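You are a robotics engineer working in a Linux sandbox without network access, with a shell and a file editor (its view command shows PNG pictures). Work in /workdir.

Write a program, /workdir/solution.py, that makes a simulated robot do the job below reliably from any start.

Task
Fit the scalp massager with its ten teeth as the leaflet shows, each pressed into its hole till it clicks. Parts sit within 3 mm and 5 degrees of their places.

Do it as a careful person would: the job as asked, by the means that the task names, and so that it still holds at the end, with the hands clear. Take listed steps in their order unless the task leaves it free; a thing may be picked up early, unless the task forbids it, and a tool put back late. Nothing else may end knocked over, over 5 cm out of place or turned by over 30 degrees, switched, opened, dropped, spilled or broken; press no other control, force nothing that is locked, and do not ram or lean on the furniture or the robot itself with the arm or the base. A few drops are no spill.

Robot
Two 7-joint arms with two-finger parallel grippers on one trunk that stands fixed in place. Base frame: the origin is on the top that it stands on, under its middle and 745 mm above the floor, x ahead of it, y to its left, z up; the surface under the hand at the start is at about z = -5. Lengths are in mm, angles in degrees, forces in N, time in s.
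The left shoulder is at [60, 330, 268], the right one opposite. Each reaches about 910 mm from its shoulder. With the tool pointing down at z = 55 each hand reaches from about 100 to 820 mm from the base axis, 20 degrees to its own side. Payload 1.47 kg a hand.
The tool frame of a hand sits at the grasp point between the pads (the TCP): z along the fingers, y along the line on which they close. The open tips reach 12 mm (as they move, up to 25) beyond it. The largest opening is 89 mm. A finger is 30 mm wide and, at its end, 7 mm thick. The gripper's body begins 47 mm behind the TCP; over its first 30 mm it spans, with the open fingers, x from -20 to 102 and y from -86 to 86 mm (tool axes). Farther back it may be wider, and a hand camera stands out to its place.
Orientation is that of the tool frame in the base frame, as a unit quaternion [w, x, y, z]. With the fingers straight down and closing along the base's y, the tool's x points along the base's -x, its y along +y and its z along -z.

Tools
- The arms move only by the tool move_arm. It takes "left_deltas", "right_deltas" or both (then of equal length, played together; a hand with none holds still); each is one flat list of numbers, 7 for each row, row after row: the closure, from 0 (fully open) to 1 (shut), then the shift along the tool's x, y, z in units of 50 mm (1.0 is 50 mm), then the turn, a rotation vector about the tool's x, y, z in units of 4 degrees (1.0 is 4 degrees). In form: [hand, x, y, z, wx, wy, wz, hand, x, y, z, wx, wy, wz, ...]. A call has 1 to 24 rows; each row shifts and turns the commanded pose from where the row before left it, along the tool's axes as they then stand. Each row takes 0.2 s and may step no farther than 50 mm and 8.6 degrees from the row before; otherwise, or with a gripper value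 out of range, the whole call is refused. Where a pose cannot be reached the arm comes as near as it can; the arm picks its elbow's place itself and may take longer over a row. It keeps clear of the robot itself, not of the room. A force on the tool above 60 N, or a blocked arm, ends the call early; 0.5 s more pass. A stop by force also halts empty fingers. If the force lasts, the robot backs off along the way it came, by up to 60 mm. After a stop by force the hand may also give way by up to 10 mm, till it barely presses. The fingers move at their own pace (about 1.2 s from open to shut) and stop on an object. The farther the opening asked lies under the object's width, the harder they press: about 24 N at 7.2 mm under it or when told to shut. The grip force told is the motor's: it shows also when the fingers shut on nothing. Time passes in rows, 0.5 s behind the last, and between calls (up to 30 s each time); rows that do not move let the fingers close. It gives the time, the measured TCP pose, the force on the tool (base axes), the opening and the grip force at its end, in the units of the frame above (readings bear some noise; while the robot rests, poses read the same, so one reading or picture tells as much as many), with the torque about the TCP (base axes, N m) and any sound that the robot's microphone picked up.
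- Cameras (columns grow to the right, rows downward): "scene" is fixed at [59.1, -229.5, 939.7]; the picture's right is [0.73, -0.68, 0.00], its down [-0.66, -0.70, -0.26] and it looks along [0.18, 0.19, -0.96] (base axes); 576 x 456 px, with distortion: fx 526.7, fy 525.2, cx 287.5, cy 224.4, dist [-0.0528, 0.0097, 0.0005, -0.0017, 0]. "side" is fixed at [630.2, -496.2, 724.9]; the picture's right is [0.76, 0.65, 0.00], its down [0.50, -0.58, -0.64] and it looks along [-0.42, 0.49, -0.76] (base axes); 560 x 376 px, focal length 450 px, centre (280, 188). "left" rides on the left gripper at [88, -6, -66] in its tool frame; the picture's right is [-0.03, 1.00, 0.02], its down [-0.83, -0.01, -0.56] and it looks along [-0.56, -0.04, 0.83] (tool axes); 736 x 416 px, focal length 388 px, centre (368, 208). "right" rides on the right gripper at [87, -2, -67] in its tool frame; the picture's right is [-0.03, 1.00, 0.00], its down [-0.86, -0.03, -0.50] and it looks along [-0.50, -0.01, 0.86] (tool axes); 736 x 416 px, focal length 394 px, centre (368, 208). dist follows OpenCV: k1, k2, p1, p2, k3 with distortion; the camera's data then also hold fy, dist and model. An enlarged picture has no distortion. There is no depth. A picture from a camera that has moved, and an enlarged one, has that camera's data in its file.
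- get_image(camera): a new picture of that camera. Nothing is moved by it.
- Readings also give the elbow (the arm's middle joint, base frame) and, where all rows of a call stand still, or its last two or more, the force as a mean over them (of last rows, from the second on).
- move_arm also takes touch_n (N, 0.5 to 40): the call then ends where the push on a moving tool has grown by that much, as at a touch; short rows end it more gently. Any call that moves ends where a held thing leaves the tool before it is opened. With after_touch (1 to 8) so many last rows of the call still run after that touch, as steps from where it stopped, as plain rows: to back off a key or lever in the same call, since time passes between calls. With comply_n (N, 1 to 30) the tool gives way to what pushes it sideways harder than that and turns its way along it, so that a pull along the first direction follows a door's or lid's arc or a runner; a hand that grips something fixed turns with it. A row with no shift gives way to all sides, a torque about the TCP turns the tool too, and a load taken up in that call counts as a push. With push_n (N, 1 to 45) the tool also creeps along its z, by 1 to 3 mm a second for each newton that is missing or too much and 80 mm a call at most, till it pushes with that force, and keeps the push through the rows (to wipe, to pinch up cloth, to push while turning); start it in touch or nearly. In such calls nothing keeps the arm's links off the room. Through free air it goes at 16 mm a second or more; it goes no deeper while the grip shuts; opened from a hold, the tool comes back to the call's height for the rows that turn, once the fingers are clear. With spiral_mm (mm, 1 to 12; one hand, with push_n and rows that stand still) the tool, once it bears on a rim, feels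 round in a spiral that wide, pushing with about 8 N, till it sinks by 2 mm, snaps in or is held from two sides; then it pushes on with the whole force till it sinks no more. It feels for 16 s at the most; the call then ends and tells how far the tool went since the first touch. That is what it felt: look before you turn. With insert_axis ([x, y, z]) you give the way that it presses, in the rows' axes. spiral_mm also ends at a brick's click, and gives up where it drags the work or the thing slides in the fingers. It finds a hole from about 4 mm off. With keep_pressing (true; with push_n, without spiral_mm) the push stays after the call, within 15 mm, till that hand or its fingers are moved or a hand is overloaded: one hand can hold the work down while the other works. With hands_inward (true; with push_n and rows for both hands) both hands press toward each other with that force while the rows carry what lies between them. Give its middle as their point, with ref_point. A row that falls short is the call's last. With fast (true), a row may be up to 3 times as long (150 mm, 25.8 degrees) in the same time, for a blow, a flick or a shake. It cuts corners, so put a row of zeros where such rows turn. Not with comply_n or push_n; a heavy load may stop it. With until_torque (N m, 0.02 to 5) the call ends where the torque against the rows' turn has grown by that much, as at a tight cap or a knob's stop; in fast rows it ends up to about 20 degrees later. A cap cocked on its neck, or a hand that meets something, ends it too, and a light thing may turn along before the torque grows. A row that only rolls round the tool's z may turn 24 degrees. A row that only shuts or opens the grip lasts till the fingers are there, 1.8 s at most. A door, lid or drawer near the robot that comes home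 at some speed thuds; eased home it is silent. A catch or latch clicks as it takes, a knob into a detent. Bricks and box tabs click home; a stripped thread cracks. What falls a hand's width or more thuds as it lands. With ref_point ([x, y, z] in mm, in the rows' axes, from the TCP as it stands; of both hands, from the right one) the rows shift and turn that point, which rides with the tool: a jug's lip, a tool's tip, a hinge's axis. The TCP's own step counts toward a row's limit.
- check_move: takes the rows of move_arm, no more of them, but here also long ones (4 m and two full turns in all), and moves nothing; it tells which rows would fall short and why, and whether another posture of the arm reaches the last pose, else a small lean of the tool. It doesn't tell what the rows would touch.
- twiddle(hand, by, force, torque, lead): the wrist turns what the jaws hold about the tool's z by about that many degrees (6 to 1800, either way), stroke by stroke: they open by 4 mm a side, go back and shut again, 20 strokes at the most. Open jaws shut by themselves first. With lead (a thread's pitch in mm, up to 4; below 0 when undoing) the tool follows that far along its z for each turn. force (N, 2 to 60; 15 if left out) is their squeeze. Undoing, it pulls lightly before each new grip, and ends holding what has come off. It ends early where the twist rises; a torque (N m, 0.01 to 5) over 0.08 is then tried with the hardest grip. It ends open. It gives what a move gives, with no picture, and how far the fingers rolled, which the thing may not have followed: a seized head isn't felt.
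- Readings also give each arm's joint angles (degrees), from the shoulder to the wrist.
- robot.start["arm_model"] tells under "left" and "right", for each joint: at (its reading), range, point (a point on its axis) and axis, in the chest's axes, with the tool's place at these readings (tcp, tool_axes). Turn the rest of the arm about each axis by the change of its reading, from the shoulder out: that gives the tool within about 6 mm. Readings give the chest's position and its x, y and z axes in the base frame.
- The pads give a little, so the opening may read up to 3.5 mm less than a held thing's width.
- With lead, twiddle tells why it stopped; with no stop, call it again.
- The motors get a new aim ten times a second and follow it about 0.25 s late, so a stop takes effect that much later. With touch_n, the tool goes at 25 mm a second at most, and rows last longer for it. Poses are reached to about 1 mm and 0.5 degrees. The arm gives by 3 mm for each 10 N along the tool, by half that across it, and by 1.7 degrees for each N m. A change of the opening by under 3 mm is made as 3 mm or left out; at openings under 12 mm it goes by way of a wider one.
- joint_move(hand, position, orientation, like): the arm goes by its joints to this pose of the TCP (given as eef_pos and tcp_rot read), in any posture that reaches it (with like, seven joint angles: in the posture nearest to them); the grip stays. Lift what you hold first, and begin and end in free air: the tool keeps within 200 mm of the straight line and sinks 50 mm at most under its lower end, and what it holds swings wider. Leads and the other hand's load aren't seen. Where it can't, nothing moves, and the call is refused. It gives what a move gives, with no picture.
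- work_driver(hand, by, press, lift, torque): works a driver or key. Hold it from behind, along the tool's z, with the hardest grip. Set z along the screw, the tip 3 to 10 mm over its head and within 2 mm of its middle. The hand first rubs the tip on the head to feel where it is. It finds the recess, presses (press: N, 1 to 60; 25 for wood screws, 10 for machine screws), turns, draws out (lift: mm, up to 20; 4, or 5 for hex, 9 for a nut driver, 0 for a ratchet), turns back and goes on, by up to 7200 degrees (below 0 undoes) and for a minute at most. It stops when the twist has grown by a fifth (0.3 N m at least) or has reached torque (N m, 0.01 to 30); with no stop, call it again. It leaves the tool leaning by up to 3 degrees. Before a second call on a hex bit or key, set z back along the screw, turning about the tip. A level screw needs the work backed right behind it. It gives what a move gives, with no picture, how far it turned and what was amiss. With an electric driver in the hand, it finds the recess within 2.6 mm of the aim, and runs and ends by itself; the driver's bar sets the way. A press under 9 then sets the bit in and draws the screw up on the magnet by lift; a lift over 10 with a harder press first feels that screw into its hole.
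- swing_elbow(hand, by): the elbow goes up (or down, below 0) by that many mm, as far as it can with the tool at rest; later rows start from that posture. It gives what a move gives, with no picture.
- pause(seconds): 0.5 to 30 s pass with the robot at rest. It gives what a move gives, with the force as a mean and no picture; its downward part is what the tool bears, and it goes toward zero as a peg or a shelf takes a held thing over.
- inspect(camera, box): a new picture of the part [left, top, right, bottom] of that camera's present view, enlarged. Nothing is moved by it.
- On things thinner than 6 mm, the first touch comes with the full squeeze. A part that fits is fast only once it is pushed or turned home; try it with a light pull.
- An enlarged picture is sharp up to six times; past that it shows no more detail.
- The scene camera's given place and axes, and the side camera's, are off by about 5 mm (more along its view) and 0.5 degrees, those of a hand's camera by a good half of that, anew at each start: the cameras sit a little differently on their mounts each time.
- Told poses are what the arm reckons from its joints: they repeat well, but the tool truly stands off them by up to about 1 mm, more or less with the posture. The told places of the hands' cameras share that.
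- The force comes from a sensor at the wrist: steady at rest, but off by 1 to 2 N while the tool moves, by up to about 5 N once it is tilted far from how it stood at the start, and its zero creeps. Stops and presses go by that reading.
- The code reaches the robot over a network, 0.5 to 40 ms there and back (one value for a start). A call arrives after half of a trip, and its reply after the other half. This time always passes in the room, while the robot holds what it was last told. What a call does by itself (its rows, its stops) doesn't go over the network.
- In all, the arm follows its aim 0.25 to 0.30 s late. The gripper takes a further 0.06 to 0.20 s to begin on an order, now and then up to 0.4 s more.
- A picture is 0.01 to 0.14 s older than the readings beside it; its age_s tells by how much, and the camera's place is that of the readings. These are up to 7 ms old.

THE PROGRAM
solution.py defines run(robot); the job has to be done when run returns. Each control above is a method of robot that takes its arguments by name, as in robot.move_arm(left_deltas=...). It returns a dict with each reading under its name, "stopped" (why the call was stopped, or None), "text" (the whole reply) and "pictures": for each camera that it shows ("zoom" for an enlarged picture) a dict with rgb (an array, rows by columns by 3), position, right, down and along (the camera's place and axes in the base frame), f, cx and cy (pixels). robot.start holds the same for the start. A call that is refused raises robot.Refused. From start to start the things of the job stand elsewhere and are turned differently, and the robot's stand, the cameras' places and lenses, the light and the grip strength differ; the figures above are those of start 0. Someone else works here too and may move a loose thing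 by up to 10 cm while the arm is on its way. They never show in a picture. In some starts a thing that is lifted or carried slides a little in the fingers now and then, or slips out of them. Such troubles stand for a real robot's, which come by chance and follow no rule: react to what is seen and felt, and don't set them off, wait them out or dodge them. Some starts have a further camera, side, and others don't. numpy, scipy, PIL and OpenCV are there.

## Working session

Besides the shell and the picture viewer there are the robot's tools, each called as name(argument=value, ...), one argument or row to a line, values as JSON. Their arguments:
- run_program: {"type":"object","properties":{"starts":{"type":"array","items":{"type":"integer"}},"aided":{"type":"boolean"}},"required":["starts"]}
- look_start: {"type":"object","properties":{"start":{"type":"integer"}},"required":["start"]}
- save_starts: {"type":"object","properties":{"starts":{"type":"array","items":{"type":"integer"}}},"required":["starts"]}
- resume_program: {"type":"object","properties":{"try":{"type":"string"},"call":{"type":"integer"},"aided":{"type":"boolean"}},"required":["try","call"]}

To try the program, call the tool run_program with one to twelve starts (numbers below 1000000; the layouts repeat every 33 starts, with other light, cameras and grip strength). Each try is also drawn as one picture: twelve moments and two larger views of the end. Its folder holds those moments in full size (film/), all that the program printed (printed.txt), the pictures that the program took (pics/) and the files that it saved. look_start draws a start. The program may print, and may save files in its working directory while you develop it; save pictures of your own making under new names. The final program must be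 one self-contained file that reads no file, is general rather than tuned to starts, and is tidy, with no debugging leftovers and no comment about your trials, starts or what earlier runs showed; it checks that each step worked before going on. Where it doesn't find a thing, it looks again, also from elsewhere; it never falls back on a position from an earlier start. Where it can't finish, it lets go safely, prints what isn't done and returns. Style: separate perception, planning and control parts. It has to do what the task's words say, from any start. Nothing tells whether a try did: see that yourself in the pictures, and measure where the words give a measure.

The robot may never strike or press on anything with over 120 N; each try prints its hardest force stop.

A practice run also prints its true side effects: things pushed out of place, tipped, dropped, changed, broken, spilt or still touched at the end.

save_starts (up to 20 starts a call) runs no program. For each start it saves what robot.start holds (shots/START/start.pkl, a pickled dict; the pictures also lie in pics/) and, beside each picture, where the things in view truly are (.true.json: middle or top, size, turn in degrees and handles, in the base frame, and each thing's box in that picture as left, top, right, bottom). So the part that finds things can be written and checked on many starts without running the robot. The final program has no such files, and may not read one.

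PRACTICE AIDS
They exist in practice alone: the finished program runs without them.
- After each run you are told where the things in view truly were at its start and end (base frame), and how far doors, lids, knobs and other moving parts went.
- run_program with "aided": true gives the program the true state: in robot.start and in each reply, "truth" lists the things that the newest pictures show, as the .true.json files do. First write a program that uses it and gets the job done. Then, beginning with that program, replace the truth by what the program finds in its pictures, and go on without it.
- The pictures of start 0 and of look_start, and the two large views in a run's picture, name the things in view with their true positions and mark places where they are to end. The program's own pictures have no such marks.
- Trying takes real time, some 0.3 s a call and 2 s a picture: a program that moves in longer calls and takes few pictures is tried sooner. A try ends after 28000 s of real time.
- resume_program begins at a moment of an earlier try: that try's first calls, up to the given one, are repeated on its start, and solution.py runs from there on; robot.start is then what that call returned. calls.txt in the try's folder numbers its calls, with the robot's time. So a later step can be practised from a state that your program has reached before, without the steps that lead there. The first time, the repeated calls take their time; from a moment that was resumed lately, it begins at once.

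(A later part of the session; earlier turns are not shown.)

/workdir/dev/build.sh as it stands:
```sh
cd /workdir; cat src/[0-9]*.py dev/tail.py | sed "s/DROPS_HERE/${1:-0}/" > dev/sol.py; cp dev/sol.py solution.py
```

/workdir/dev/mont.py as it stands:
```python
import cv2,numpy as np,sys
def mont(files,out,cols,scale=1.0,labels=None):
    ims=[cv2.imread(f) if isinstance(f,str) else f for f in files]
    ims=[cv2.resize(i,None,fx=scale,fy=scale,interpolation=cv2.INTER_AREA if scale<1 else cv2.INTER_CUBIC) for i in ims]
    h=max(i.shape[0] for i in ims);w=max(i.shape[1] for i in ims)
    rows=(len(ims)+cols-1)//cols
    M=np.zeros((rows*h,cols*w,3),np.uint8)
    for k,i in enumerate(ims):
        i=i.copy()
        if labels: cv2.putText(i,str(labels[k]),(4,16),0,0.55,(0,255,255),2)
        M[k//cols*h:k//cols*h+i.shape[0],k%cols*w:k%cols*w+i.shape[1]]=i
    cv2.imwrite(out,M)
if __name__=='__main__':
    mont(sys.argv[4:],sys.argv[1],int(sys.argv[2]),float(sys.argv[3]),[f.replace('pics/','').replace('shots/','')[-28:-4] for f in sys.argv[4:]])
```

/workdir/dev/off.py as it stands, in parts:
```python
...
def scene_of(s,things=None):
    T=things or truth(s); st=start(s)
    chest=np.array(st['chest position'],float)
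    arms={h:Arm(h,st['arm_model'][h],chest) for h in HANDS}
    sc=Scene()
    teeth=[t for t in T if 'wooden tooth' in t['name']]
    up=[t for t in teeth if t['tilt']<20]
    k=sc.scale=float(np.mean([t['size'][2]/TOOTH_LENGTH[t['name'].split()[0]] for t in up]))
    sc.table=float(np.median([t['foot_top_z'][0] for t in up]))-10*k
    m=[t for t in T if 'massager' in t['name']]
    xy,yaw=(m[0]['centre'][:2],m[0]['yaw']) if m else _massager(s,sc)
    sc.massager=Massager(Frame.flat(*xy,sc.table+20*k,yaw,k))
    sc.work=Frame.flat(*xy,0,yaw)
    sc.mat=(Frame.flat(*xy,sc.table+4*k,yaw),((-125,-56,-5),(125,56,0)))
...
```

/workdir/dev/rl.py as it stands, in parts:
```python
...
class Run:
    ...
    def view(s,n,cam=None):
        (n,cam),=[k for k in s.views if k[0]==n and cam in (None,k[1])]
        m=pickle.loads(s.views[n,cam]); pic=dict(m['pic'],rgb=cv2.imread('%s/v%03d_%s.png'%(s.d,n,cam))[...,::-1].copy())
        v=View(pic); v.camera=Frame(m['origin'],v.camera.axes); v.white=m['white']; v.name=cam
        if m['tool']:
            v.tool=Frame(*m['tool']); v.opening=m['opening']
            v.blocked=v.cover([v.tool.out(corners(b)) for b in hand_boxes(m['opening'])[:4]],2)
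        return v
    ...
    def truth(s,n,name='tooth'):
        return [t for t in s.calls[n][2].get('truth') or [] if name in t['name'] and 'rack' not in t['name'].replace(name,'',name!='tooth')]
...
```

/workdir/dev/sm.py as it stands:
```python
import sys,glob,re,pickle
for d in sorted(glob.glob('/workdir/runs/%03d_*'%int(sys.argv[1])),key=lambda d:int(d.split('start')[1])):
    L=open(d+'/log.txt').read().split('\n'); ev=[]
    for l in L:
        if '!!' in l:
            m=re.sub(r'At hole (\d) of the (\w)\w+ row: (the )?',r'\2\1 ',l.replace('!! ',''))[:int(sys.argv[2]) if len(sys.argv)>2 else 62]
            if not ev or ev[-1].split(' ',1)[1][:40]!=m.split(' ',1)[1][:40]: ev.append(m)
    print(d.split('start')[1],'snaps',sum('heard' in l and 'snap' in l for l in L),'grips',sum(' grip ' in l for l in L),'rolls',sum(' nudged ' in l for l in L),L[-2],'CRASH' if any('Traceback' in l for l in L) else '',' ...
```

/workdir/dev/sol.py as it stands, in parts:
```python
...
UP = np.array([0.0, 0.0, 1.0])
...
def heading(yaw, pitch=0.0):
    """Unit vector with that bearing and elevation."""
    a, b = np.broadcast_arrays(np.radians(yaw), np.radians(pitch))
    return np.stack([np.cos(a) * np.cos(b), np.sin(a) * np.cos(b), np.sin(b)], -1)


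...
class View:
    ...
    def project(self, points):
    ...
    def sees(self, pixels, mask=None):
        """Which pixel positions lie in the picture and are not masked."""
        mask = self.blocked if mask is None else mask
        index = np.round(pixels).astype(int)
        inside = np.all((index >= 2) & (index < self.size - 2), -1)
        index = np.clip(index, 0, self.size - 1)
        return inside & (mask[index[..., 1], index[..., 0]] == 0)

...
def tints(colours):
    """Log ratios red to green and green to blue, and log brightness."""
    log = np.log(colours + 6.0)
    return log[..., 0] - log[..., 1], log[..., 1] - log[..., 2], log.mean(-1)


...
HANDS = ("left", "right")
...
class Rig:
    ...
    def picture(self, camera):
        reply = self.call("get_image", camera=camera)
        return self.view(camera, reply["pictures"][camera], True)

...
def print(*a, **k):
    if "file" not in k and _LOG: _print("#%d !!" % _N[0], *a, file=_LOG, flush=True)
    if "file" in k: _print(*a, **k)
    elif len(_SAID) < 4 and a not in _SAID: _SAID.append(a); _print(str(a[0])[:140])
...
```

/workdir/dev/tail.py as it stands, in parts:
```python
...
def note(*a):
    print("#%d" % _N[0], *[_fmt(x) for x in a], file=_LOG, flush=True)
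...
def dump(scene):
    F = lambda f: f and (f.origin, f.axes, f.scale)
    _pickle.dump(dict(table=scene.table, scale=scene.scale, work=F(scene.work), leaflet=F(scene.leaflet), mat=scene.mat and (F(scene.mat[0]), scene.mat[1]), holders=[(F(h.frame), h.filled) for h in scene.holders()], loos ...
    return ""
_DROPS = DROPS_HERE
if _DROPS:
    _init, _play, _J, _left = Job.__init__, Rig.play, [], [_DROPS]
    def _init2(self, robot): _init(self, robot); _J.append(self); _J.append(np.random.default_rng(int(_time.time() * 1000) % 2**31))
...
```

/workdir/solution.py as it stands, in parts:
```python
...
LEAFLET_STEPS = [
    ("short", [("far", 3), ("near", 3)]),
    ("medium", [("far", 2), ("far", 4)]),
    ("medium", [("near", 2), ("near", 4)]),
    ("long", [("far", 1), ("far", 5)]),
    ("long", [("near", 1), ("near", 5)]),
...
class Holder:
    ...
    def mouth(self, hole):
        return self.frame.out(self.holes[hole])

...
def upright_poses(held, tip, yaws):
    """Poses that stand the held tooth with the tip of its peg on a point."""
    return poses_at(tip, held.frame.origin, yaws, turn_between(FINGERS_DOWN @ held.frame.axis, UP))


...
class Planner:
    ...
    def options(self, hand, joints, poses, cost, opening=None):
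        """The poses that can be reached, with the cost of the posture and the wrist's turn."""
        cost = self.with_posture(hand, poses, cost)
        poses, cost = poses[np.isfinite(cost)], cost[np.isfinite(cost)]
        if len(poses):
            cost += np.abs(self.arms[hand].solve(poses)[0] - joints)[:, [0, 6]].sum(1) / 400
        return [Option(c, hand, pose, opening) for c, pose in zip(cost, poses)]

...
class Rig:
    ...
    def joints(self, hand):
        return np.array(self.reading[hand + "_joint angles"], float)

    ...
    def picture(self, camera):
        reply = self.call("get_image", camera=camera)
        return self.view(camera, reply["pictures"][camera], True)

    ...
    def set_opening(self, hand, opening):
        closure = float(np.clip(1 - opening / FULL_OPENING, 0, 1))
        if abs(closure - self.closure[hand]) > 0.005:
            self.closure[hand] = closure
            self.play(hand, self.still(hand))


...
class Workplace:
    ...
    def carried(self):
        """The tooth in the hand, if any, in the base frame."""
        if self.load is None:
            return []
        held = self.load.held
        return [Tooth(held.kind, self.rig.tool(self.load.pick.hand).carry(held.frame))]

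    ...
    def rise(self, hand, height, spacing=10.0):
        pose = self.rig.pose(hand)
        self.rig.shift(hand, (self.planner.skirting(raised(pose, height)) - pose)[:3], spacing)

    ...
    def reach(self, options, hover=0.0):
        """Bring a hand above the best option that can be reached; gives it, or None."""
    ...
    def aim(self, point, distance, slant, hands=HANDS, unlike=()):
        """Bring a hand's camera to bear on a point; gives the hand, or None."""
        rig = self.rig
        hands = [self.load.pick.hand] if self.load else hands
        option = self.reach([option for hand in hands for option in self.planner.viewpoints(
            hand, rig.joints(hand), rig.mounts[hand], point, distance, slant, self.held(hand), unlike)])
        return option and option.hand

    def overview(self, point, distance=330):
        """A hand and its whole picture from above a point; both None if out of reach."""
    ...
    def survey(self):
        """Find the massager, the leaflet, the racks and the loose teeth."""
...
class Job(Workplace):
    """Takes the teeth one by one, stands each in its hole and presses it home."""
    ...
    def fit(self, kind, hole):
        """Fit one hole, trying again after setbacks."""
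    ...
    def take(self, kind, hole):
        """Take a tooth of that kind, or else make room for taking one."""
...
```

```bash
cd /workdir/dev && sed -n '/^def hidden/,/^def fit_held/p' ../src/40_measure.py | head -90; sed -n '/^def tooth_likeness/,$p' ../src/40_measure.py
```

```text
def hidden(view, teeth):
    """Mask of what the hand and these teeth hide."""
    mask = view.blocked
    for tooth in teeth:
        mask = mask | view.cover(tooth.solids(), min(0.8 * view.pixels_per_mm(tooth.middle), 20))
    return mask


def fit_holder(views, holder, free, others=(), holes=True, starts=150):
    """Fit the massager or a rack by its outline, its empty holes and its teeth."""
    empty = [rings([(0, holder.bore)], at) for hole, at in holder.holes.items()
             if holes and hole not in holder.filled]
    standing = [tooth_solids(kind)[1] + holder.holes[hole] - PEG_LENGTH * UP
                for hole, kind in holder.filled.items()]

    def outline(frame):
        teeth = replace(holder, frame=frame).teeth()
        contours = []
        for view in views:
            mask = hidden(view, teeth + list(others))
            contours.append(silhouette(view, frame, holder.body, 3.0, REDDER, mask))
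            if empty:
                contours.append(silhouette(view, frame, empty, 0.7, DARKER, mask))
            if standing:
                contours.append(silhouette(view, frame, standing, 2.5, ANY_COLOUR,
                                           hidden(view, others)))
        return contours

    return fit_outline(outline, holder.frame, free, starts)


def fit_tooth(view, tooth, free, mask):
    solids, contrast = tooth_solids(tooth.kind), TOOTH_CONTRAST[tooth.kind]
    return fit_outline(lambda frame: [silhouette(view, frame, solids, 0.6, contrast, mask)], tooth.frame, free)


def pivots(tooth, point, turns):
    """Freedoms that turn a tooth about a point other than its tip."""
    return np.array([[*np.cross(np.radians(turn), tooth.frame.origin - point), *turn, 0]
                     for turn in turns])


def fit_lying_tooth(view, tooth, slack, others=()):
    """Fit a tooth that lies flat, trying its peg at either end."""
    flipped = Tooth(tooth.kind, Frame.along(tooth.below_top(0), tooth.frame.axis * [-1, -1, 1],
                                            tooth.frame.scale))
    flipped.frame.origin[2] = tooth.frame.origin[2]
    fits = []
    for guess in (tooth, flipped):
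        free = np.vstack([freedoms([*slack * LEVEL, 0.4 * UP]),
                          pivots(guess, guess.middle, [2.5 * slack * UP])])
        fits.append(fit_tooth(view, guess, free, hidden(view, others)))
    return max(fits, key=lambda fit: fit.support)


def fit_held_tooth(view, held, pinch):
def tooth_likeness(kind, colours, table_light):
    red, yellow, light = tints(colours)
    if kind == "medium":
        return ramp(red, 0.25, 0.45) * ramp(red - yellow, 0.05, 0.25)
    if kind == "long":
        return ramp(light - table_light, -0.45, -0.8) * ramp(red, -0.25, -0.1) * ramp(red, 0.55, 0.4)
    return (ramp(red + yellow, 0.1, 0.24) * ramp(yellow, 0.03, 0.1) * ramp(red, 0.38, 0.26)
            * ramp(light - table_light, -0.6, -0.3))


def spot_loose_teeth(view, scene, centre, kind, hiding):
    """Rough places of teeth of one kind that lie about, the likeliest first."""
    radius = TOOTH_RADIUS * scene.scale
    half = TOOTH_LENGTH[kind] * scene.scale / 2
    top = TopView(view, [centre[0], centre[1], scene.table + radius], 300, 1.25)
    known = hiding + leaflet_solids(scene) + [s for tooth in scene.teeth() for s in tooth.solids()]
    if kind == "short":
        known += [solid for rack in scene.racks for solid in rack.corners()]
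        known += [scene.massager.frame.out(solid) for solid in massager_solids()]
    free = view.sees(top.pixels, view.cover(known, 1) | view.blocked)
    light = np.uint8(40 * tints(top.colours)[2])
    likeness = tooth_likeness(kind, top.colours, cv2.medianBlur(light, 41) / 40) * free
    around = [((-half, 8), (half, 13)), ((-half, -13), (half, -8)),
              ((half + 3, -4), (half + 10, 4)), ((-half - 10, -4), (-half - 3, 4))]

    def score_at(yaw):
        outside = [top.mean(likeness, yaw, box) for box in around]
        return (top.mean(likeness, yaw, ((1 - half, -3.8), (half - 1, 3.8)))
                - 0.5 * np.max(outside, 0) - 0.5 * np.mean(outside, 0))

    teeth = []
    for score, point, yaw in top.peaks(score_at, np.arange(0, 180, 7.5), 4, 12):
        sight = view.camera.origin - point
        for rise in scene.scale * np.array([MASSAGER_HEIGHT + MAT_HEIGHT, RACK_HEIGHT, MAT_HEIGHT, 0]):
            middle = point + sight * rise / sight[2]
            if scene.ground(middle) > scene.table + rise - 2:
                break
        if score > 0.3:
            axis = heading(yaw, -1.2)
            note("candidate", kind, score, middle, yaw)
            teeth.append(Tooth(kind, Frame.along(middle - half * axis, axis, scene.scale)))
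    return teeth
```

```bash
cd /workdir/dev && cat > t20.py <<'E'
from rl import *
import collections
np.set_printoptions(precision=2)
for d in sorted(glob.glob('../runs/01[5678]_*'))[::2]:
    R=Run('%d_%s'%(int(d.split('/')[-1][:3]),d.split('start')[1])); S=collections.defaultdict(list)
    for (n,cam) in R.views:
        if cam in HANDS and R.calls[n][0]=='get_image':
            v=R.view(n,cam); c=cv2.GaussianBlur(v.rgb,(0,0),1)/v.white; T=np.stack(tints(c),-1)
            grey=(np.abs(T[...,0])<.06)&(np.abs(T[...,1])<.06)&(v.blocked==0); T[...,2]-=np.median(T[...,2][grey]) if grey.any() else 9
            for t in R.calls[n][2].get('truth') or []:
                if 'centre' not in t: continue
                nm=t['name'].split()[0]+('L' if t.get('tilt',0)>50 and 'wooden tooth' in t['name'] else ''); p=np.array(t['centre'],float)
                if nm=='wooden': p+=heading(t['yaw'])*50+8*UP
                if nm=='green': p+=heading(t['yaw']+90)*42
                if nm=='tooth': p+=heading(t['yaw'])*24+9*UP
                q=v.project(p[None])
                if v.sees(q)[0] and np.linalg.norm(p-v.camera.origin)<420: S[nm].append(T[int(q[0,1]),int(q[0,0])])
    print(d[9:],*[k[:2]+k[-1]+str(np.median(S[k],0)).replace('  ',' ').replace('0.','.') for k in ('shortL','medium','mediumL','long','longL','wooden','tooth','green') if len(S[k])>0])
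print(R.truth(361 if 0 else n)[0])
E
python t20.py
```

```text
15_start1 shL[.11 .22 . ] mem[ .62 .24 -.96] log[ .19 .15 -1.23] won[ .32 .47 -.3 ] toh[.15 .23 .02] grn[-.47 .03 -.45]
15_start3 shL[.11 .18 .16] mem[ .59 .24 -.91] log[ .16 .17 -1.28] won[.26 .4 .08] toh[.2 .17 .22] grn[-.42 .12 -.46]
15_start5 shL[ .1  .26 -.11] mem[ .6  .49 -1.21] log[ .13 .23 -1.48] won[ .28 .63 -.54] toh[ .12 .31 -.11] grn[-.5  .18 -.75]
15_start7 shL[ .08 .28 -.05] mem[ .61 .61 -1.15] log[ .14 .3 -1.32] won[ .24 .44 -.17] toh[ .16 .36 -.06] grn[-.36 .12 -.49]
16_start10 shL[.08 .23 .09] mem[ .63 .6 -1.11] log[ .13 .23 -1.36] won[ .32 .32 -.19] toh[ .16 .24 -.01] grn[-.43 .02 -.56]
16_start13 shL[ .14 .24 -.24] mem[ .82 .29 -1.08] log[ .21 .23 -1.33] won[ .31 .23 -.1 ] toh[ .21 .25 -.2 ] grn[-.42 .02 -.63]
16_start18 shL[.07 .23 .31] mem[ .57 .52 -1.04] log[ .12 .25 -1.13] won[ .38 .54 -.1 ] toh[.23 .21 .08] grn[-.52 .12 -.56]
16_start4 shL[.1 .27 .01] mem[ .62 .64 -1.07] log[ .17 .3 -1.3 ] won[.36 .35 .05] toh[ .17 .39 -.6 ] grn[-.37 .03 -.33]
17_start12 shL[.08 .22 .1 ] mem[ .66 .4 -1.03] log[ .13 .19 -1.4 ] won[ .39 .24 -.26] toh[ .14 .25 -.27] grn[-.42 .06 -.39]
17_start14 shL[.11 .27 .31] mem[ .66 .46 -.82] log[ .16 .27 -.91] won[.27 .36 .1 ] toh[.23 .27 .02] grn[-.49 .12 -.34]Traceback (most recent call last):
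  File "/workdir/dev/t20.py", line 7, in <module>
    if cam in HANDS and R.calls[n][0]=='get_image':
                        ~~~~~~~^^^
IndexError: list index out of range
```

```bash
cd /workdir/dev && python - <<'E'
s=open('tail.py').read()
s=s.replace('if _DROPS:\n','''if _DROPS < 0:
    def _work(self):
        self.survey(); rng = np.random.default_rng(int(_time.time() * 1000) % 2**31); sc, rig = self.scene, self.rig
        todo = [(k, h) for k, hs in LEAFLET_STEPS for h in hs]; n = int(rng.integers(2, 6))
        for k, h in todo[:n]: self.fit(k, h)
        for k, h in todo[n:]:
            try:
                self.take(k, h); hand = self.load.pick.hand; here = self.carried()[0].middle
                u = rng.choice([0, 1, 1, rng.random()]); p = here * (1 - u) + sc.massager.mouth(h) * u + rng.normal(0, 9, 3)
                p[2] = sc.table + (rng.uniform(78, 100) if u else rng.uniform(26, 70))
                yaws = self.planner.YAWS
                if not self.reach(self.planner.options(hand, rig.joints(hand), upright_poses(self.load.held, p, yaws), 0 * yaws)): note("no way")
                p = self.carried()[0].middle; rig.set_opening(hand, 16); self.load = None; note("DROP", k, p); self.rise(hand, 30)
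                self.overview(p); views = []
                for _ in range(3):
                    hand = self.aim(np.r_[p[:2], sc.table + 25], 230, 28, unlike=views); rig.set_opening(hand, 89); views.append(rig.picture(hand))
                note("stray", k, p, dump(sc))
            except Setback as e: note("skip", e); self.load = None
    Job.work = _work
if _DROPS > 0:
''')
open('tail.py','w').write(s)
E
sh build.sh -1; grep -n "_DROPS =" ../solution.py
```

```text
2653:_DROPS = -1
```

run_program(
  starts=[4,16,50,18,19,20,21,23],
  aided=true,
)

```text
start 4: the program ran to its end; ended at 802 s after 498 calls; force stops 0; side effects: none; picture: runs/021_start4/film.png
truly, at the start (base frame, mm): long wooden tooth middle [232.0, 310.0, 29.0], turned 83.0 degrees; medium wooden tooth middle [261.0, -87.0, 25.0], turned 15.0 degrees; short wooden tooth middle [211.0, 378.0, -3.0], turned -12.0 degrees; medium wooden tooth middle [270.0, -42.0, 25.0], turned 85.0 degrees; long wooden tooth middle [206.0, 348.0, 29.0], turned 84.0 degrees; long wooden tooth middle [253.0, 351.0, 29.0], turned -95.0 degrees; medium wooden tooth middle [181.0, -74.0, 25.0], turned -7.0 degrees; short wooden tooth middle [278.0, 348.0, -3.0], turned 84.0 degrees; medium wooden tooth middle [217.0, -103.0, 25.0], turned -135.0 degrees; long wooden tooth middle [226.0, -58.0, 29.0], turned 9.0 degrees; small steel beaker middle [95.0, 737.0, 19.0], turned -57.0 degrees; orange rice basket middle [0.0, 718.0, 12.0], turned -141.0 degrees; leaflet middle [492.0, 99.0, 118.0], turned -75.0 degrees; teal soaking cup middle [101.0, 884.0, 16.0], turned -97.0 degrees; muslin middle [218.0, 619.0, 13.0], its own corners [[299.0, 569.0, -7.0], [269.0, 680.0, -6.0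], [165.0, 669.0, -7.0], [190.0, 493.0, -7.0]], 21% lying open; yellow coarse sieve middle [-113.0, 800.0, 4.0], turned -120.0 degrees
truly, at the end (base frame, mm): long wooden tooth middle [178.0, 280.0, -3.0], turned 96.0 degrees; medium wooden tooth middle [221.0, 153.0, 26.0], turned -72.0 degrees; short wooden tooth middle [195.0, 179.0, 22.0], turned -54.0 degrees; medium wooden tooth middle [219.0, 190.0, 26.0], turned 134.0 degrees; long wooden tooth middle [202.0, 136.0, 39.0], turned 42.0 degrees; long wooden tooth middle [376.0, 119.0, -3.0], turned -20.0 degrees; medium wooden tooth middle [194.0, 198.0, 26.0], turned 131.0 degrees; short wooden tooth middle [220.0, 171.0, 22.0], turned 177.0 degrees; medium wooden tooth middle [160.0, 157.0, 1.0], turned 96.0 degrees; long wooden tooth middle [357.0, 205.0, -3.0], turned -154.0 degrees; wooden massager back middle [210.0, 130.0, 4.0], turned -86.0 degrees; green rubber mat middle [210.0, 128.0, -6.0], turned -86.0 degrees; tooth rack middle [207.0, 328.0, 2.0], turned -86.0 degrees; tooth rack middle [232.0, -77.0, 2.0], turned -71.0 degrees; leaflet middle [492.0, 99.0, 118.0], turned -75.0 degrees
At hole 3 of the near row: the fingers did not get the loose tooth.
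Not done: medium tooth in hole 4 of the near row; long tooth in hole 1 of the far row; long tooth in hole 5 of the far row; long tooth in ho

start 16: the program ran to its end; ended at 682 s after 768 calls; force stops 0; side effects: tooth is still touched; picture: runs/021_start16/film.png
truly, at the start (base frame, mm): long wooden tooth middle [276.0, 14.0, 25.0], turned 73.0 degrees; medium wooden tooth middle [192.0, 384.0, 22.0], turned 88.0 degrees; short wooden tooth middle [166.0, 337.0, -5.0], turned -160.0 degrees; medium wooden tooth middle [320.0, 5.0, 22.0], turned 70.0 degrees; long wooden tooth middle [211.0, 423.0, 25.0], turned -47.0 degrees; long wooden tooth middle [291.0, -27.0, 25.0], turned -26.0 degrees; medium wooden tooth middle [256.0, 426.0, 22.0], turned 173.0 degrees; medium wooden tooth middle [236.0, 387.0, 22.0], turned 153.0 degrees; long wooden tooth middle [247.0, -19.0, 25.0], turned 39.0 degrees; leaflet middle [460.0, 249.0, 115.0], turned -72.0 degrees; orange rice basket middle [15.0, 783.0, 11.0], turned -118.0 degrees; small steel beaker middle [100.0, 815.0, 18.0], turned -48.0 degrees; muslin middle [197.0, 682.0, 11.0], its own corners [[282.0, 637.0, -9.0], [243.0, 746.0, -8.0], [140.0, 728.0, -9.0], [178.0, 553.0, -9.0]], 21% lying open; tooth rack middle [273.0, -5.0, -1.0], turned -101.0 degrees; yellow coarse sieve middle [-106.0, 767.0, 2.0], turned -26.0 degrees; wooden massager back middle [246.0, 201.0, 2.0], turned -94.0 degrees
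truly, at the end (base frame, mm): long wooden tooth middle [276.0, 14.0, 25.0], turned 73.0 degrees; medium wooden tooth middle [192.0, 384.0, 22.0], turned 88.0 degrees; short wooden tooth middle [170.0, 337.0, 20.0], turned 67.0 degrees; long wooden tooth middle [211.0, 423.0, 25.0], turned -47.0 degrees; long wooden tooth middle [291.0, -27.0, 25.0], turned -26.0 degrees; medium wooden tooth middle [256.0, 426.0, 22.0], turned 173.0 degrees; medium wooden tooth middle [236.0, 387.0, 22.0], turned 153.0 degrees; long wooden tooth middle [247.0, -19.0, 25.0], turned 39.0 degrees; tooth rack middle [213.0, 404.0, -1.0], turned -86.0 degrees; wooden massager back middle [246.0, 201.0, 2.0], turned -94.0 degrees; green rubber mat middle [246.0, 200.0, -8.0], turned -94.0 degrees; leaflet middle [460.0, 249.0, 115.0], turned -72.0 degrees; muslin middle [197.0, 682.0, 11.0], its own corners [[282.0, 637.0, -9.0], [243.0, 746.0, -8.0], [140.0, 728.0, -9.0], [178.0, 553.0, -9.0]], 21% lying open; tooth rack middle [273.0, -5.0, -1.0], turned -101.0 degrees
At hole 3 of the far row: there is no place to lay the tooth down.
Giving up: hole 3 of the far row could not be fitted.
Trying again: there is no place to lay the tooth down.
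While clearing up: there is no place to lay the tooth down.

start 50: the program ran to its end; ended at 352 s after 205 calls; force stops 0; side effects: none; picture: runs/021_start50/film.png
truly, at the start (base frame, mm): long wooden tooth middle [173.0, -108.0, 30.0], turned 43.0 degrees; medium wooden tooth middle [174.0, 322.0, 26.0], turned -21.0 degrees; short wooden tooth middle [271.0, 332.0, -1.0], turned 70.0 degrees; medium wooden tooth middle [188.0, 279.0, 26.0], turned 8.0 degrees; long wooden tooth middle [219.0, 312.0, 30.0], turned -138.0 degrees; long wooden tooth middle [234.0, 269.0, 30.0], turned -57.0 degrees; medium wooden tooth middle [143.0, -143.0, 26.0], turned -90.0 degrees; short wooden tooth middle [147.0, 344.0, -1.0], turned 168.0 degrees; medium wooden tooth middle [127.0, -100.0, 26.0], turned -118.0 degrees; long wooden tooth middle [265.0, 302.0, 30.0], turned 117.0 degrees; leaflet middle [410.0, -7.0, 135.0], turned -93.0 degrees; muslin middle [306.0, 570.0, 15.0], its own corners [[370.0, 499.0, -6.0], [372.0, 614.0, -5.0], [269.0, 632.0, -6.0], [244.0, 456.0, -6.0]], 21% lying open; wooden massager back middle [172.0, 64.0, 6.0], turned -101.0 degrees; green rubber mat middle [172.0, 63.0, -4.0], turned -101.0 degrees; tooth rack middle [124.0, -119.0, 3.0], turned -100.0 degrees; tooth rack middle [215.0, 293.0, 3.0], turned -102.0 degrees
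truly, at the end (base frame, mm): long wooden tooth middle [173.0, -108.0, 30.0], turned 43.0 degrees; medium wooden tooth middle [204.0, 327.0, 26.0], turned -21.0 degrees; short wooden tooth middle [191.0, 102.0, 24.0], turned -14.0 degrees; medium wooden tooth middle [219.0, 284.0, 26.0], turned 7.0 degrees; long wooden tooth middle [250.0, 317.0, 30.0], turned -138.0 degrees; long wooden tooth middle [265.0, 275.0, 30.0], turned -58.0 degrees; medium wooden tooth middle [143.0, -143.0, 26.0], turned -90.0 degrees; short wooden tooth middle [147.0, 344.0, -1.0], turned 168.0 degrees; medium wooden tooth middle [127.0, -100.0, 26.0], turned -118.0 degrees; long wooden tooth middle [296.0, 308.0, 30.0], turned 117.0 degrees; leaflet middle [410.0, -7.0, 135.0], turned -93.0 degrees; tooth rack middle [246.0, 298.0, 3.0], turned -102.0 degrees; muslin middle [306.0, 570.0, 15.0], its own corners [[370.0, 499.0, -6.0], [372.0, 614.0, -5.0], [269.0, 632.0, -6.0], [244.0, 456.0, -6.0]], 21% lying open; wooden massager back middle [172.0, 65.0, 6.0], turned -101.0 degrees; tooth rack middle [124.0, -119.0, 3.0], turned -100.0 degrees; green rubber mat middle [172.0, 63.0, -4.0], turned -101.0 degrees
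At hole 3 of the near row: no short tooth is in reach.
Giving up: hole 3 of the near row could not be fitted.
Not done: short tooth in hole 3 of the near row; medium tooth in hole 2 of the far row; medium tooth in hole 4 of the far row; medium tooth

start 18: the program ran to its end; ended at 730 s after 455 calls; force stops 0; side effects: none; picture: runs/021_start18/film.png
truly, at the start (base frame, mm): long wooden tooth middle [178.0, -106.0, 30.0], turned -24.0 degrees; medium wooden tooth middle [199.0, 374.0, 26.0], turned 67.0 degrees; short wooden tooth middle [241.0, 413.0, -4.0], turned -114.0 degrees; medium wooden tooth middle [270.0, 322.0, 26.0], turned 80.0 degrees; long wooden tooth middle [164.0, -58.0, 30.0], turned -38.0 degrees; long wooden tooth middle [300.0, 362.0, 30.0], turned 147.0 degrees; medium wooden tooth middle [213.0, -71.0, 26.0], turned 131.0 degrees; short wooden tooth middle [192.0, 303.0, -4.0], turned 173.0 degrees; medium wooden tooth middle [219.0, 329.0, 26.0], turned -176.0 degrees; long wooden tooth middle [250.0, 368.0, 30.0], turned 149.0 degrees; leaflet middle [458.0, 12.0, 131.0], turned -83.0 degrees; orange rice basket middle [184.0, 777.0, 11.0], turned -65.0 degrees; yellow coarse sieve middle [82.0, 872.0, 3.0], turned -118.0 degrees; small steel beaker middle [293.0, 774.0, 18.0], turned -106.0 degrees; wooden massager back middle [212.0, 146.0, 3.0], turned -101.0 degrees; green rubber mat middle [212.0, 145.0, -7.0], turned -101.0 degrees
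truly, at the end (base frame, mm): long wooden tooth middle [243.0, 117.0, 0.0], turned -15.0 degrees; medium wooden tooth middle [207.0, 437.0, 7.0], turned -16.0 degrees; short wooden tooth middle [234.0, 187.0, 23.0], turned -43.0 degrees; medium wooden tooth middle [258.0, 265.0, 20.0], turned 74.0 degrees; long wooden tooth middle [330.0, 52.0, -4.0], turned -29.0 degrees; long wooden tooth middle [310.0, 383.0, 40.0], turned 169.0 degrees; medium wooden tooth middle [233.0, -10.0, -2.0], turned 161.0 degrees; short wooden tooth middle [209.0, 202.0, 23.0], turned -157.0 degrees; medium wooden tooth middle [220.0, 345.0, 36.0], turned 155.0 degrees; long wooden tooth middle [272.0, 458.0, -4.0], turned 42.0 degrees; tooth rack middle [251.0, 377.0, 1.0], turned -98.0 degrees; leaflet middle [458.0, 12.0, 131.0], turned -83.0 degrees; wooden massager back middle [213.0, 146.0, 3.0], turned -101.0 degrees; muslin middle [341.0, 620.0, 12.0], its own corners [[407.0, 551.0, -9.0], [405.0, 666.0, -8.0], [302.0, 681.0, -9.0], [282.0, 504.0, -9.0]], 21% lying open; green rubber mat middle [212.0, 145.0, -7.0], turned -101.0 degrees; orange rice basket middle [184.0, 777.0, 11.0], turned -65.0 degrees
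Not done: medium tooth in hole 2 of the far row; medium tooth in hole 4 of the far row; medium tooth in hole 2 of the near row; medium tooth

start 19: the program ran to its end; ended at 617 s after 424 calls; force stops 0; side effects: none; picture: runs/021_start19/film.png
truly, at the start (base frame, mm): long wooden tooth middle [176.0, -104.0, 26.0], turned -121.0 degrees; medium wooden tooth middle [325.0, 323.0, 23.0], turned 70.0 degrees; short wooden tooth middle [209.0, 263.0, -4.0], turned -68.0 degrees; medium wooden tooth middle [263.0, -79.0, 23.0], turned 7.0 degrees; long wooden tooth middle [280.0, 325.0, 26.0], turned -166.0 degrees; long wooden tooth middle [252.0, -121.0, 26.0], turned -177.0 degrees; medium wooden tooth middle [301.0, 287.0, 23.0], turned -5.0 degrees; short wooden tooth middle [201.0, 334.0, -4.0], turned -99.0 degrees; medium wooden tooth middle [220.0, -91.0, 23.0], turned -22.0 degrees; long wooden tooth middle [208.0, -134.0, 26.0], turned -94.0 degrees; leaflet middle [482.0, -27.0, 117.0], turned -100.0 degrees; wooden massager back middle [279.0, 106.0, 2.0], turned -92.0 degrees; green rubber mat middle [279.0, 105.0, -7.0], turned -92.0 degrees; muslin middle [326.0, 590.0, 12.0], its own corners [[399.0, 529.0, -8.0], [385.0, 643.0, -7.0], [281.0, 647.0, -8.0], [280.0, 469.0, -8.0]], 21% lying open; tooth rack middle [225.0, -109.0, 0.0], turned -74.0 degrees; tooth rack middle [279.0, 307.0, 0.0], turned -92.0 degrees
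truly, at the end (base frame, mm): long wooden tooth middle [298.0, 117.0, 36.0], turned -95.0 degrees; medium wooden tooth middle [305.0, 256.0, 13.0], turned 49.0 degrees; short wooden tooth middle [292.0, 145.0, 20.0], turned -48.0 degrees; medium wooden tooth middle [293.0, 162.0, 24.0], turned 35.0 degrees; long wooden tooth middle [282.0, 279.0, 17.0], turned -132.0 degrees; long wooden tooth middle [246.0, 165.0, 9.0], turned -64.0 degrees; medium wooden tooth middle [322.0, 289.0, 31.0], turned -6.0 degrees; short wooden tooth middle [269.0, 154.0, 20.0], turned -139.0 degrees; medium wooden tooth middle [278.0, 111.0, 32.0], turned 48.0 degrees; long wooden tooth middle [243.0, 149.0, 21.0], turned -77.0 degrees; tooth rack middle [308.0, 318.0, 0.0], turned -94.0 degrees; wooden massager back middle [279.0, 106.0, 2.0], turned -92.0 degrees; green rubber mat middle [279.0, 105.0, -7.0], turned -92.0 degrees; muslin middle [326.0, 590.0, 12.0], its own corners [[399.0, 529.0, -8.0], [385.0, 643.0, -7.0], [281.0, 647.0, -8.0], [280.0, 469.0, -8.0]], 21% lying open; leaflet middle [482.0, -27.0, 117.0], turned -100.0 degrees; tooth rack middle [225.0, -109.0, 0.0], turned -74.0 degrees
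At hole 3 of the near row: the right arm fell short of its goal.
At hole 3 of the near row: the fingers did not get the loose tooth.
Not done: medium tooth in hole 4 of the far row; medium tooth in hole 2 of the near row; medium tooth in hole 4 of the near row; long tooth

start 20: the program ran to its end; ended at 435 s after 350 calls; force stops 0; side effects: none; picture: runs/021_start20/film.png
truly, at the start (base frame, mm): long wooden tooth middle [297.0, 32.0, 36.0], turned 41.0 degrees; medium wooden tooth middle [331.0, -379.0, 32.0], turned 8.0 degrees; short wooden tooth middle [318.0, 76.0, 28.0], turned 4.0 degrees; medium wooden tooth middle [219.0, 65.0, 32.0], turned -2.0 degrees; long wooden tooth middle [268.0, 70.0, 36.0], turned -98.0 degrees; long wooden tooth middle [380.0, -371.0, 36.0], turned -142.0 degrees; medium wooden tooth middle [349.0, -334.0, 32.0], turned 70.0 degrees; short wooden tooth middle [179.0, 45.0, 2.0], turned -81.0 degrees; medium wooden tooth middle [398.0, -326.0, 32.0], turned -69.0 degrees; long wooden tooth middle [300.0, -342.0, 36.0], turned 138.0 degrees; leaflet middle [537.0, -239.0, 127.0], turned -78.0 degrees; tooth rack middle [352.0, -355.0, 7.0], turned -81.0 degrees; tooth rack middle [270.0, 50.0, 7.0], turned -84.0 degrees; green rubber mat middle [311.0, -156.0, -1.0], turned -79.0 degrees; wooden massager back middle [310.0, -155.0, 10.0], turned -79.0 degrees
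truly, at the end (base frame, mm): long wooden tooth middle [300.0, -67.0, 46.0], turned 39.0 degrees; medium wooden tooth middle [305.0, -117.0, 23.0], turned 11.0 degrees; short wooden tooth middle [288.0, -106.0, 29.0], turned -32.0 degrees; medium wooden tooth middle [319.0, -131.0, 33.0], turned -82.0 degrees; long wooden tooth middle [358.0, 3.0, 2.0], turned -80.0 degrees; long wooden tooth middle [362.0, -181.0, 6.0], turned -89.0 degrees; medium wooden tooth middle [289.0, -84.0, 42.0], turned 129.0 degrees; short wooden tooth middle [315.0, -111.0, 29.0], turned 146.0 degrees; medium wooden tooth middle [311.0, -92.0, 33.0], turned -31.0 degrees; long wooden tooth middle [240.0, -162.0, 5.0], turned 116.0 degrees; wooden massager back middle [311.0, -156.0, 10.0], turned -79.0 degrees; green rubber mat middle [311.0, -156.0, -1.0], turned -79.0 degrees; tooth rack middle [352.0, -355.0, 7.0], turned -81.0 degrees; leaflet middle [537.0, -239.0, 127.0], turned -78.0 degrees; tooth rack middle [270.0, 50.0, 7.0], turned -84.0 degrees; muslin middle [257.0, 333.0, 18.0], its own corners [[344.0, 293.0, -2.0], [299.0, 399.0, -1.0], [198.0, 375.0, -2.0], [244.0, 203.0, -2.0]], 21% lying open
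Not done: medium tooth in hole 2 of the near row; medium tooth in hole 4 of the near row; long tooth in hole 1 of the far row; long tooth in

start 21: the program ran to its end; ended at 683 s after 448 calls; force stops 0; side effects: none; picture: runs/021_start21/film.png
truly, at the start (base frame, mm): long wooden tooth middle [266.0, 328.0, 34.0], turned -170.0 degrees; medium wooden tooth middle [273.0, 282.0, 30.0], turned 113.0 degrees; short wooden tooth middle [340.0, 265.0, 2.0], turned -103.0 degrees; medium wooden tooth middle [309.0, 310.0, 30.0], turned 29.0 degrees; long wooden tooth middle [208.0, -119.0, 34.0], turned 41.0 degrees; long wooden tooth middle [222.0, 346.0, 34.0], turned 146.0 degrees; medium wooden tooth middle [167.0, -95.0, 30.0], turned 67.0 degrees; short wooden tooth middle [219.0, 270.0, 2.0], turned 162.0 degrees; medium wooden tooth middle [168.0, -141.0, 30.0], turned 168.0 degrees; long wooden tooth middle [229.0, 300.0, 34.0], turned -161.0 degrees; leaflet middle [434.0, -27.0, 124.0], turned -92.0 degrees; tooth rack middle [258.0, 310.0, 7.0], turned -112.0 degrees; muslin middle [375.0, 577.0, 18.0], its own corners [[438.0, 504.0, -2.0], [442.0, 619.0, -1.0], [339.0, 640.0, -2.0], [310.0, 464.0, -2.0]], 21% lying open; wooden massager back middle [232.0, 99.0, 9.0], turned -111.0 degrees; tooth rack middle [158.0, -112.0, 7.0], turned -120.0 degrees; green rubber mat middle [231.0, 98.0, -1.0], turned -111.0 degrees
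truly, at the end (base frame, mm): long wooden tooth middle [342.0, 133.0, 2.0], turned -5.0 degrees; medium wooden tooth middle [249.0, 159.0, 40.0], turned 53.0 degrees; short wooden tooth middle [261.0, 132.0, 28.0], turned -143.0 degrees; medium wooden tooth middle [309.0, 344.0, 39.0], turned 29.0 degrees; long wooden tooth middle [206.0, 129.0, 29.0], turned 106.0 degrees; medium wooden tooth middle [268.0, 149.0, 32.0], turned 18.0 degrees; short wooden tooth middle [242.0, 150.0, 28.0], turned -129.0 degrees; medium wooden tooth middle [254.0, 115.0, 32.0], turned 10.0 degrees; long wooden tooth middle [184.0, 271.0, 2.0], turned 19.0 degrees; wooden massager back middle [234.0, 100.0, 9.0], turned -113.0 degrees; green rubber mat middle [231.0, 98.0, -1.0], turned -111.0 degrees; tooth rack middle [270.0, 339.0, 7.0], turned -113.0 degrees; leaflet middle [434.0, -27.0, 124.0], turned -92.0 degrees; tooth rack middle [158.0, -112.0, 7.0], turned -120.0 degrees
At hole 3 of the far row: the fingers did not get the loose tooth.
Not done: medium tooth in hole 2 of the near row; medium tooth in hole 4 of the near row; long tooth in hole 1 of the far row; long tooth in

start 23: the program ran to its end; ended at 714 s after 497 calls; force stops 0; side effects: none; picture: runs/021_start23/film.png
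truly, at the start (base frame, mm): long wooden tooth middle [168.0, 174.0, 33.0], turned -161.0 degrees; medium wooden tooth middle [214.0, 161.0, 29.0], turned -1.0 degrees; short wooden tooth middle [56.0, -157.0, 25.0], turned -104.0 degrees; medium wooden tooth middle [109.0, -219.0, 29.0], turned -82.0 degrees; long wooden tooth middle [100.0, -173.0, 33.0], turned -74.0 degrees; long wooden tooth middle [247.0, 192.0, 33.0], turned 171.0 degrees; medium wooden tooth middle [156.0, 218.0, 29.0], turned -147.0 degrees; short wooden tooth middle [119.0, 233.0, 1.0], turned 82.0 degrees; medium wooden tooth middle [201.0, 205.0, 29.0], turned 10.0 degrees; long wooden tooth middle [145.0, -190.0, 33.0], turned 114.0 degrees; leaflet middle [400.0, 59.0, 122.0], turned -108.0 degrees; muslin middle [270.0, 483.0, 17.0], its own corners [[335.0, 412.0, -4.0], [336.0, 528.0, -3.0], [233.0, 545.0, -4.0], [209.0, 369.0, -4.0]], 21% lying open; tooth rack middle [196.0, 186.0, 5.0], turned -106.0 degrees; wooden massager back middle [130.0, 13.0, 8.0], turned -102.0 degrees; green rubber mat middle [130.0, 12.0, -2.0], turned -102.0 degrees
truly, at the end (base frame, mm): long wooden tooth middle [173.0, 117.0, 27.0], turned -150.0 degrees; medium wooden tooth middle [155.0, 69.0, 30.0], turned 155.0 degrees; short wooden tooth middle [129.0, 65.0, 26.0], turned 153.0 degrees; medium wooden tooth middle [109.0, -221.0, 29.0], turned -95.0 degrees; long wooden tooth middle [67.0, -4.0, 1.0], turned -2.0 degrees; long wooden tooth middle [228.0, 67.0, 1.0], turned 72.0 degrees; medium wooden tooth middle [144.0, 230.0, 1.0], turned -105.0 degrees; short wooden tooth middle [151.0, 50.0, 26.0], turned 2.0 degrees; medium wooden tooth middle [154.0, 31.0, 39.0], turned 45.0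 degrees; long wooden tooth middle [145.0, -192.0, 33.0], turned 114.0 degrees; wooden massager back middle [130.0, 13.0, 8.0], turned -102.0 degrees; green rubber mat middle [130.0, 12.0, -2.0], turned -102.0 degrees; tooth rack middle [94.0, -193.0, 5.0], turned -111.0 degrees; tooth rack middle [226.0, 190.0, 5.0], turned -106.0 degrees; leaflet middle [400.0, 59.0, 122.0], turned -108.0 degrees; muslin middle [270.0, 483.0, 17.0], its own corners [[335.0, 412.0, -4.0], [336.0, 528.0, -3.0], [233.0, 545.0, -4.0], [209.0, 369.0, -4.0]], 21% lying open
At hole 2 of the far row: the right arm was stopped on its way (stopped in row 9 (right hand): the held thing left the tool; the commanded p
At hole 2 of the far row: the tooth slipped out of the fingers.
Not done: medium tooth in hole 4 of the far row; medium tooth in hole 2 of the near row; medium tooth in hole 4 of the near row; long tooth
```

```bash
cd /workdir && cat > dev/lg.sh <<'E'
grep -v "fingers\|  F \|guess\|candidate" /workdir/runs/$(printf %03d $1)_start$2/log.txt | awk -F'[# ]' "\$2>=$3 && \$2<=$4" | sed 's/hand would fall short: row [0-9, ]*//; s/the arm would meet//' | cut -c1-${5:-140}
E
python dev/sm.py 21 40 | cut -c1-170; echo; sh dev/lg.sh 21 16 30 75 | head -24; echo; sh dev/lg.sh 21 50 120 160 | head -20
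```

```text
4 snaps 5 grips 11 rolls 5 #498 real 894.9 cpu 145.7  | #158 n3 fingers did not get the loose to | #498 Not done: medium tooth in hole 4 of
16 snaps 0 grips 1 rolls 0 #768 real 1383.1 cpu 626.0  | #103 f3 there is no place to lay the too | #616 Giving up: hole 3 of the far row co | #673 Trying again: there is
18 snaps 2 grips 13 rolls 1 #455 real 794.8 cpu 117.7  | #455 Not done: medium tooth in hole 2 of
19 snaps 3 grips 12 rolls 0 #424 real 708.7 cpu 119.6  | #82 n3 right arm fell short of its goal. | #126 n3 fingers did not get the loose to | #424 Not done: medium tooth
20 snaps 4 grips 10 rolls 0 #350 real 454.2 cpu 46.5  | #350 Not done: medium tooth in hole 2 of
21 snaps 4 grips 13 rolls 0 #447 real 762.5 cpu 113.2  | #52 f3 fingers did not get the loose too | #447 Not done: medium tooth in hole 2 of
23 snaps 3 grips 12 rolls 0 #497 real 761.3 cpu 99.3  | #180 f2 right arm was stopped on its way | #180 f2 tooth slipped out of the fingers | #497 Not done: medium tooth 
50 snaps 1 grips 4 rolls 0 #205 real 460.2 cpu 115.0  | #176 n3 no short tooth is in reach. | #203 Giving up: hole 3 of the near row c | #205 Not done: short tooth in hol

#30 park left 14.5 3.6 [483.5 255.5 350.0 110.0]
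#34 posture left 43.3 6.4 0.305 [-0.3 0.4 -0.6] 1.7
#37 lying [[166.7 337.4 -4.6] -159.8 0.9 95]
#40 touch -0.59 [-0.1 -0.1 0.5]
#42 grip 9.7 9.3 [0.2 0.2 0] [0.052 0.318 0.31]
#43 option Option right 2.5 [345.4 65.5 19.6 150.0 10.4 18.4] None  
#44   check right (row 1:  the robot's body; short by 57.0 mm and 0.0 degrees; another posture of the arm reaches t
#45   check right (row 1:  the robot's body; short by 57.0 mm and 0.0 degrees; another posture of the arm rea
#46   check right (row 1:  the robot's body; short by 57.0 mm and 0.0 degrees; another posture of the arm reache
#46 option Option right 3.0 [159.7 108.4 19.6 345.0 -5.3 -20.5] None  
#46 option Option right 3.4 [59.1 116.5 19.6 165.0 5.3 20.5] None  
#46 option Option right 3.5 [328.7 159.3 19.6 285.0 -20.4 -5.6] None  
#47   check right (row 1:  the robot's body; short by 25.0 mm and 0.0 degrees; another posture of the arm reaches t
#48   check right (row 1:  the robot's body; short by 25.0 mm and 0.0 degrees; another posture of the arm reaches t
#49   check right (row 1:  the robot's body; short by 57.0 mm and 0.0 degrees; another posture of the arm reaches t
#49 option Option right 3.2 [347.7 67.3 19.6 105.0 20.4 5.6] None  
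#50   check right (row 1:  the robot's body; short by 25.0 mm and 0.0 degrees; another posture of the arm reaches t
#51   check right (row 1:  the robot's body; short by 25.0 mm and 0.0 degrees; another posture of the arm reaches t
#52   check right (row 1:  the robot's body; short by 57.0 mm and 0.0 degrees; another posture of the arm reaches t
#52 option Option right 3.7 [164.2 174.5 19.6 0 0.163 -21.1] None  
#52 option Option right 4.2 [126.9 74.9 19.6 285.0 -20.4 -5.6] None  
#52 option Option right 3.2 [319.7 99.9 19.6 150.0 10.4 18.4] None  
#53   check right (row 1:  the robot's body; short by 25.0 mm and 0.0 degrees; another posture of the arm reaches t
#54   check right (row 1:  the robot's body; short by 57.0 mm and 0.0 degrees; another posture of the arm reaches t

#121 posture left 29.3 4.2 1.07 [0.5 -0.1 0.5] 1.3
#124 lying [[264.8 84.3 -0.835] -105.0 0.928 163]
#127 touch -0.805 [0.7 -0.2 1]
#129 grip 9.2 9.7 [0.5 -0.4 0.6] [-0.103 0.257 0.095]
#130 option Option left 0.981 [207.2 88.6 46.0 139.2 20.7 23.9] None  
#134 held [2.2 0.197 44.9] [0.354 0.002 0.59] [-0.105 0.025 0.065] 0.802 123
#135 sight [far 3] [191.3 102.0 14.4] [0.634 -0.638 0.761] [0.65 0.872] 279
#137 held [2.2 0.173 44.9] [-0.002 -0.023 0.008] [0.035 0.037 -0.022] 0.774 126
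#138 sight [far 3] [191.5 101.9 14.5] [0.154 -0.081 0.111] [0.843 0.859] 261
#140 depth 2.5 [0.3 -0.2 0.5] [0.204 -0.084]
#141 depth 8.6 [0.5 -0.1 0.9] [0.204 0.116]
#143 option Option right 0.529 [191.5 101.9 67.8 0 0 0] 0  
#144 park left 10.2 0.113 [375.2 385.8 350.0 190.0]
#149 sight [far 3] [191.2 103.0 13.2] [-0.318 1.15 -1.3] [0.556 0.78 0.481] 295
#151 top True [0.329 0.565 2.1]
#157   heard snap
#159 option Drag left 14.9 [268.5 302.9 67.7 180.0 0 12.0] 24.0 [0 0 21.8] True
#159 park right 1.8 0 [351.2 -85.5 240.0 -20.0]
```

```bash
cd /workdir && for s in 4 19 21; do grep -v "fingers [lr]\|  F \|guess\|candidate\|posture" runs/021_start$s/log.txt | grep -B4 "did not get\|fell short" | cut -c1-140; done
```

```text
#148 confirm [[214.6 390.3 -2.7] -15.1 0.877 151]
#148 option Pick left 9.5 [215.6 394.0 20.1 74.9 -38.6 10.4] 48.4 [-11.7 0 19.9] False
#153 lying [[215.1 389.2 -2.4] -15.2 0.897 153]
#156 touch 3.6 [0.2 0.2 0.1]
#158 !! At hole 3 of the near row: the fingers did not get the loose tooth.
#69 option Pick left 5.7 [198.3 316.9 19.7 -99.0 49.4 -7.9] 17.0 [-12.8 0 21.4] True
#72 option Pick right 7.3 [200.5 331.0 20.5 -99.0 19.8 -3.1] 17.0 [-9.1 0 22.5] False
#72 park left 6.0 5.1 [-155.0 702.5 240.0 420.0]
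#81 lying [[202.1 333.3 -3.2] -99.1 0.817 135]
#82 !! At hole 3 of the near row: the right arm fell short of its goal.
--
#115   arms right
#115 option Pick left 9.1 [201.9 340.2 21.0 81.0 -39.5 6.3] 17.0 [-12.2 0 22.0] False
#121 lying [[201.0 333.5 -3.4] -99.1 0.825 146]
#124 touch 3.8 [-0.1 0.2 0.6]
#126 !! At hole 3 of the near row: the fingers did not get the loose tooth.
#42 confirm [[219.2 268.8 -0.442] 161.7 0.852 153]
#42 option Pick left 4.9 [340.7 260.3 19.6 -102.9 0 0] 24.0 [-0 0 20.0] False
#47 lying [[340.0 264.6 0.027] -102.9 0.858 125]
#50 touch 2.5 [-0.2 0.2 0.6]
#52 !! At hole 3 of the far row: the fingers did not get the loose tooth.
--
#87 confirm [[108.6 111.6 -0.203] -15.6 0.899 134]
#87 option Pick right 1.8 [128.6 106.1 20.8 -15.6 16.1 57.8] 24.0 [-12.9 0 20.0] True
#91 lying [[106.9 111.4 0.096] -15.8 0.88 158]
#94 touch 2.6 [-1 -1 2.3]
#96 !! At hole 3 of the far row: the fingers did not get the loose tooth.
```

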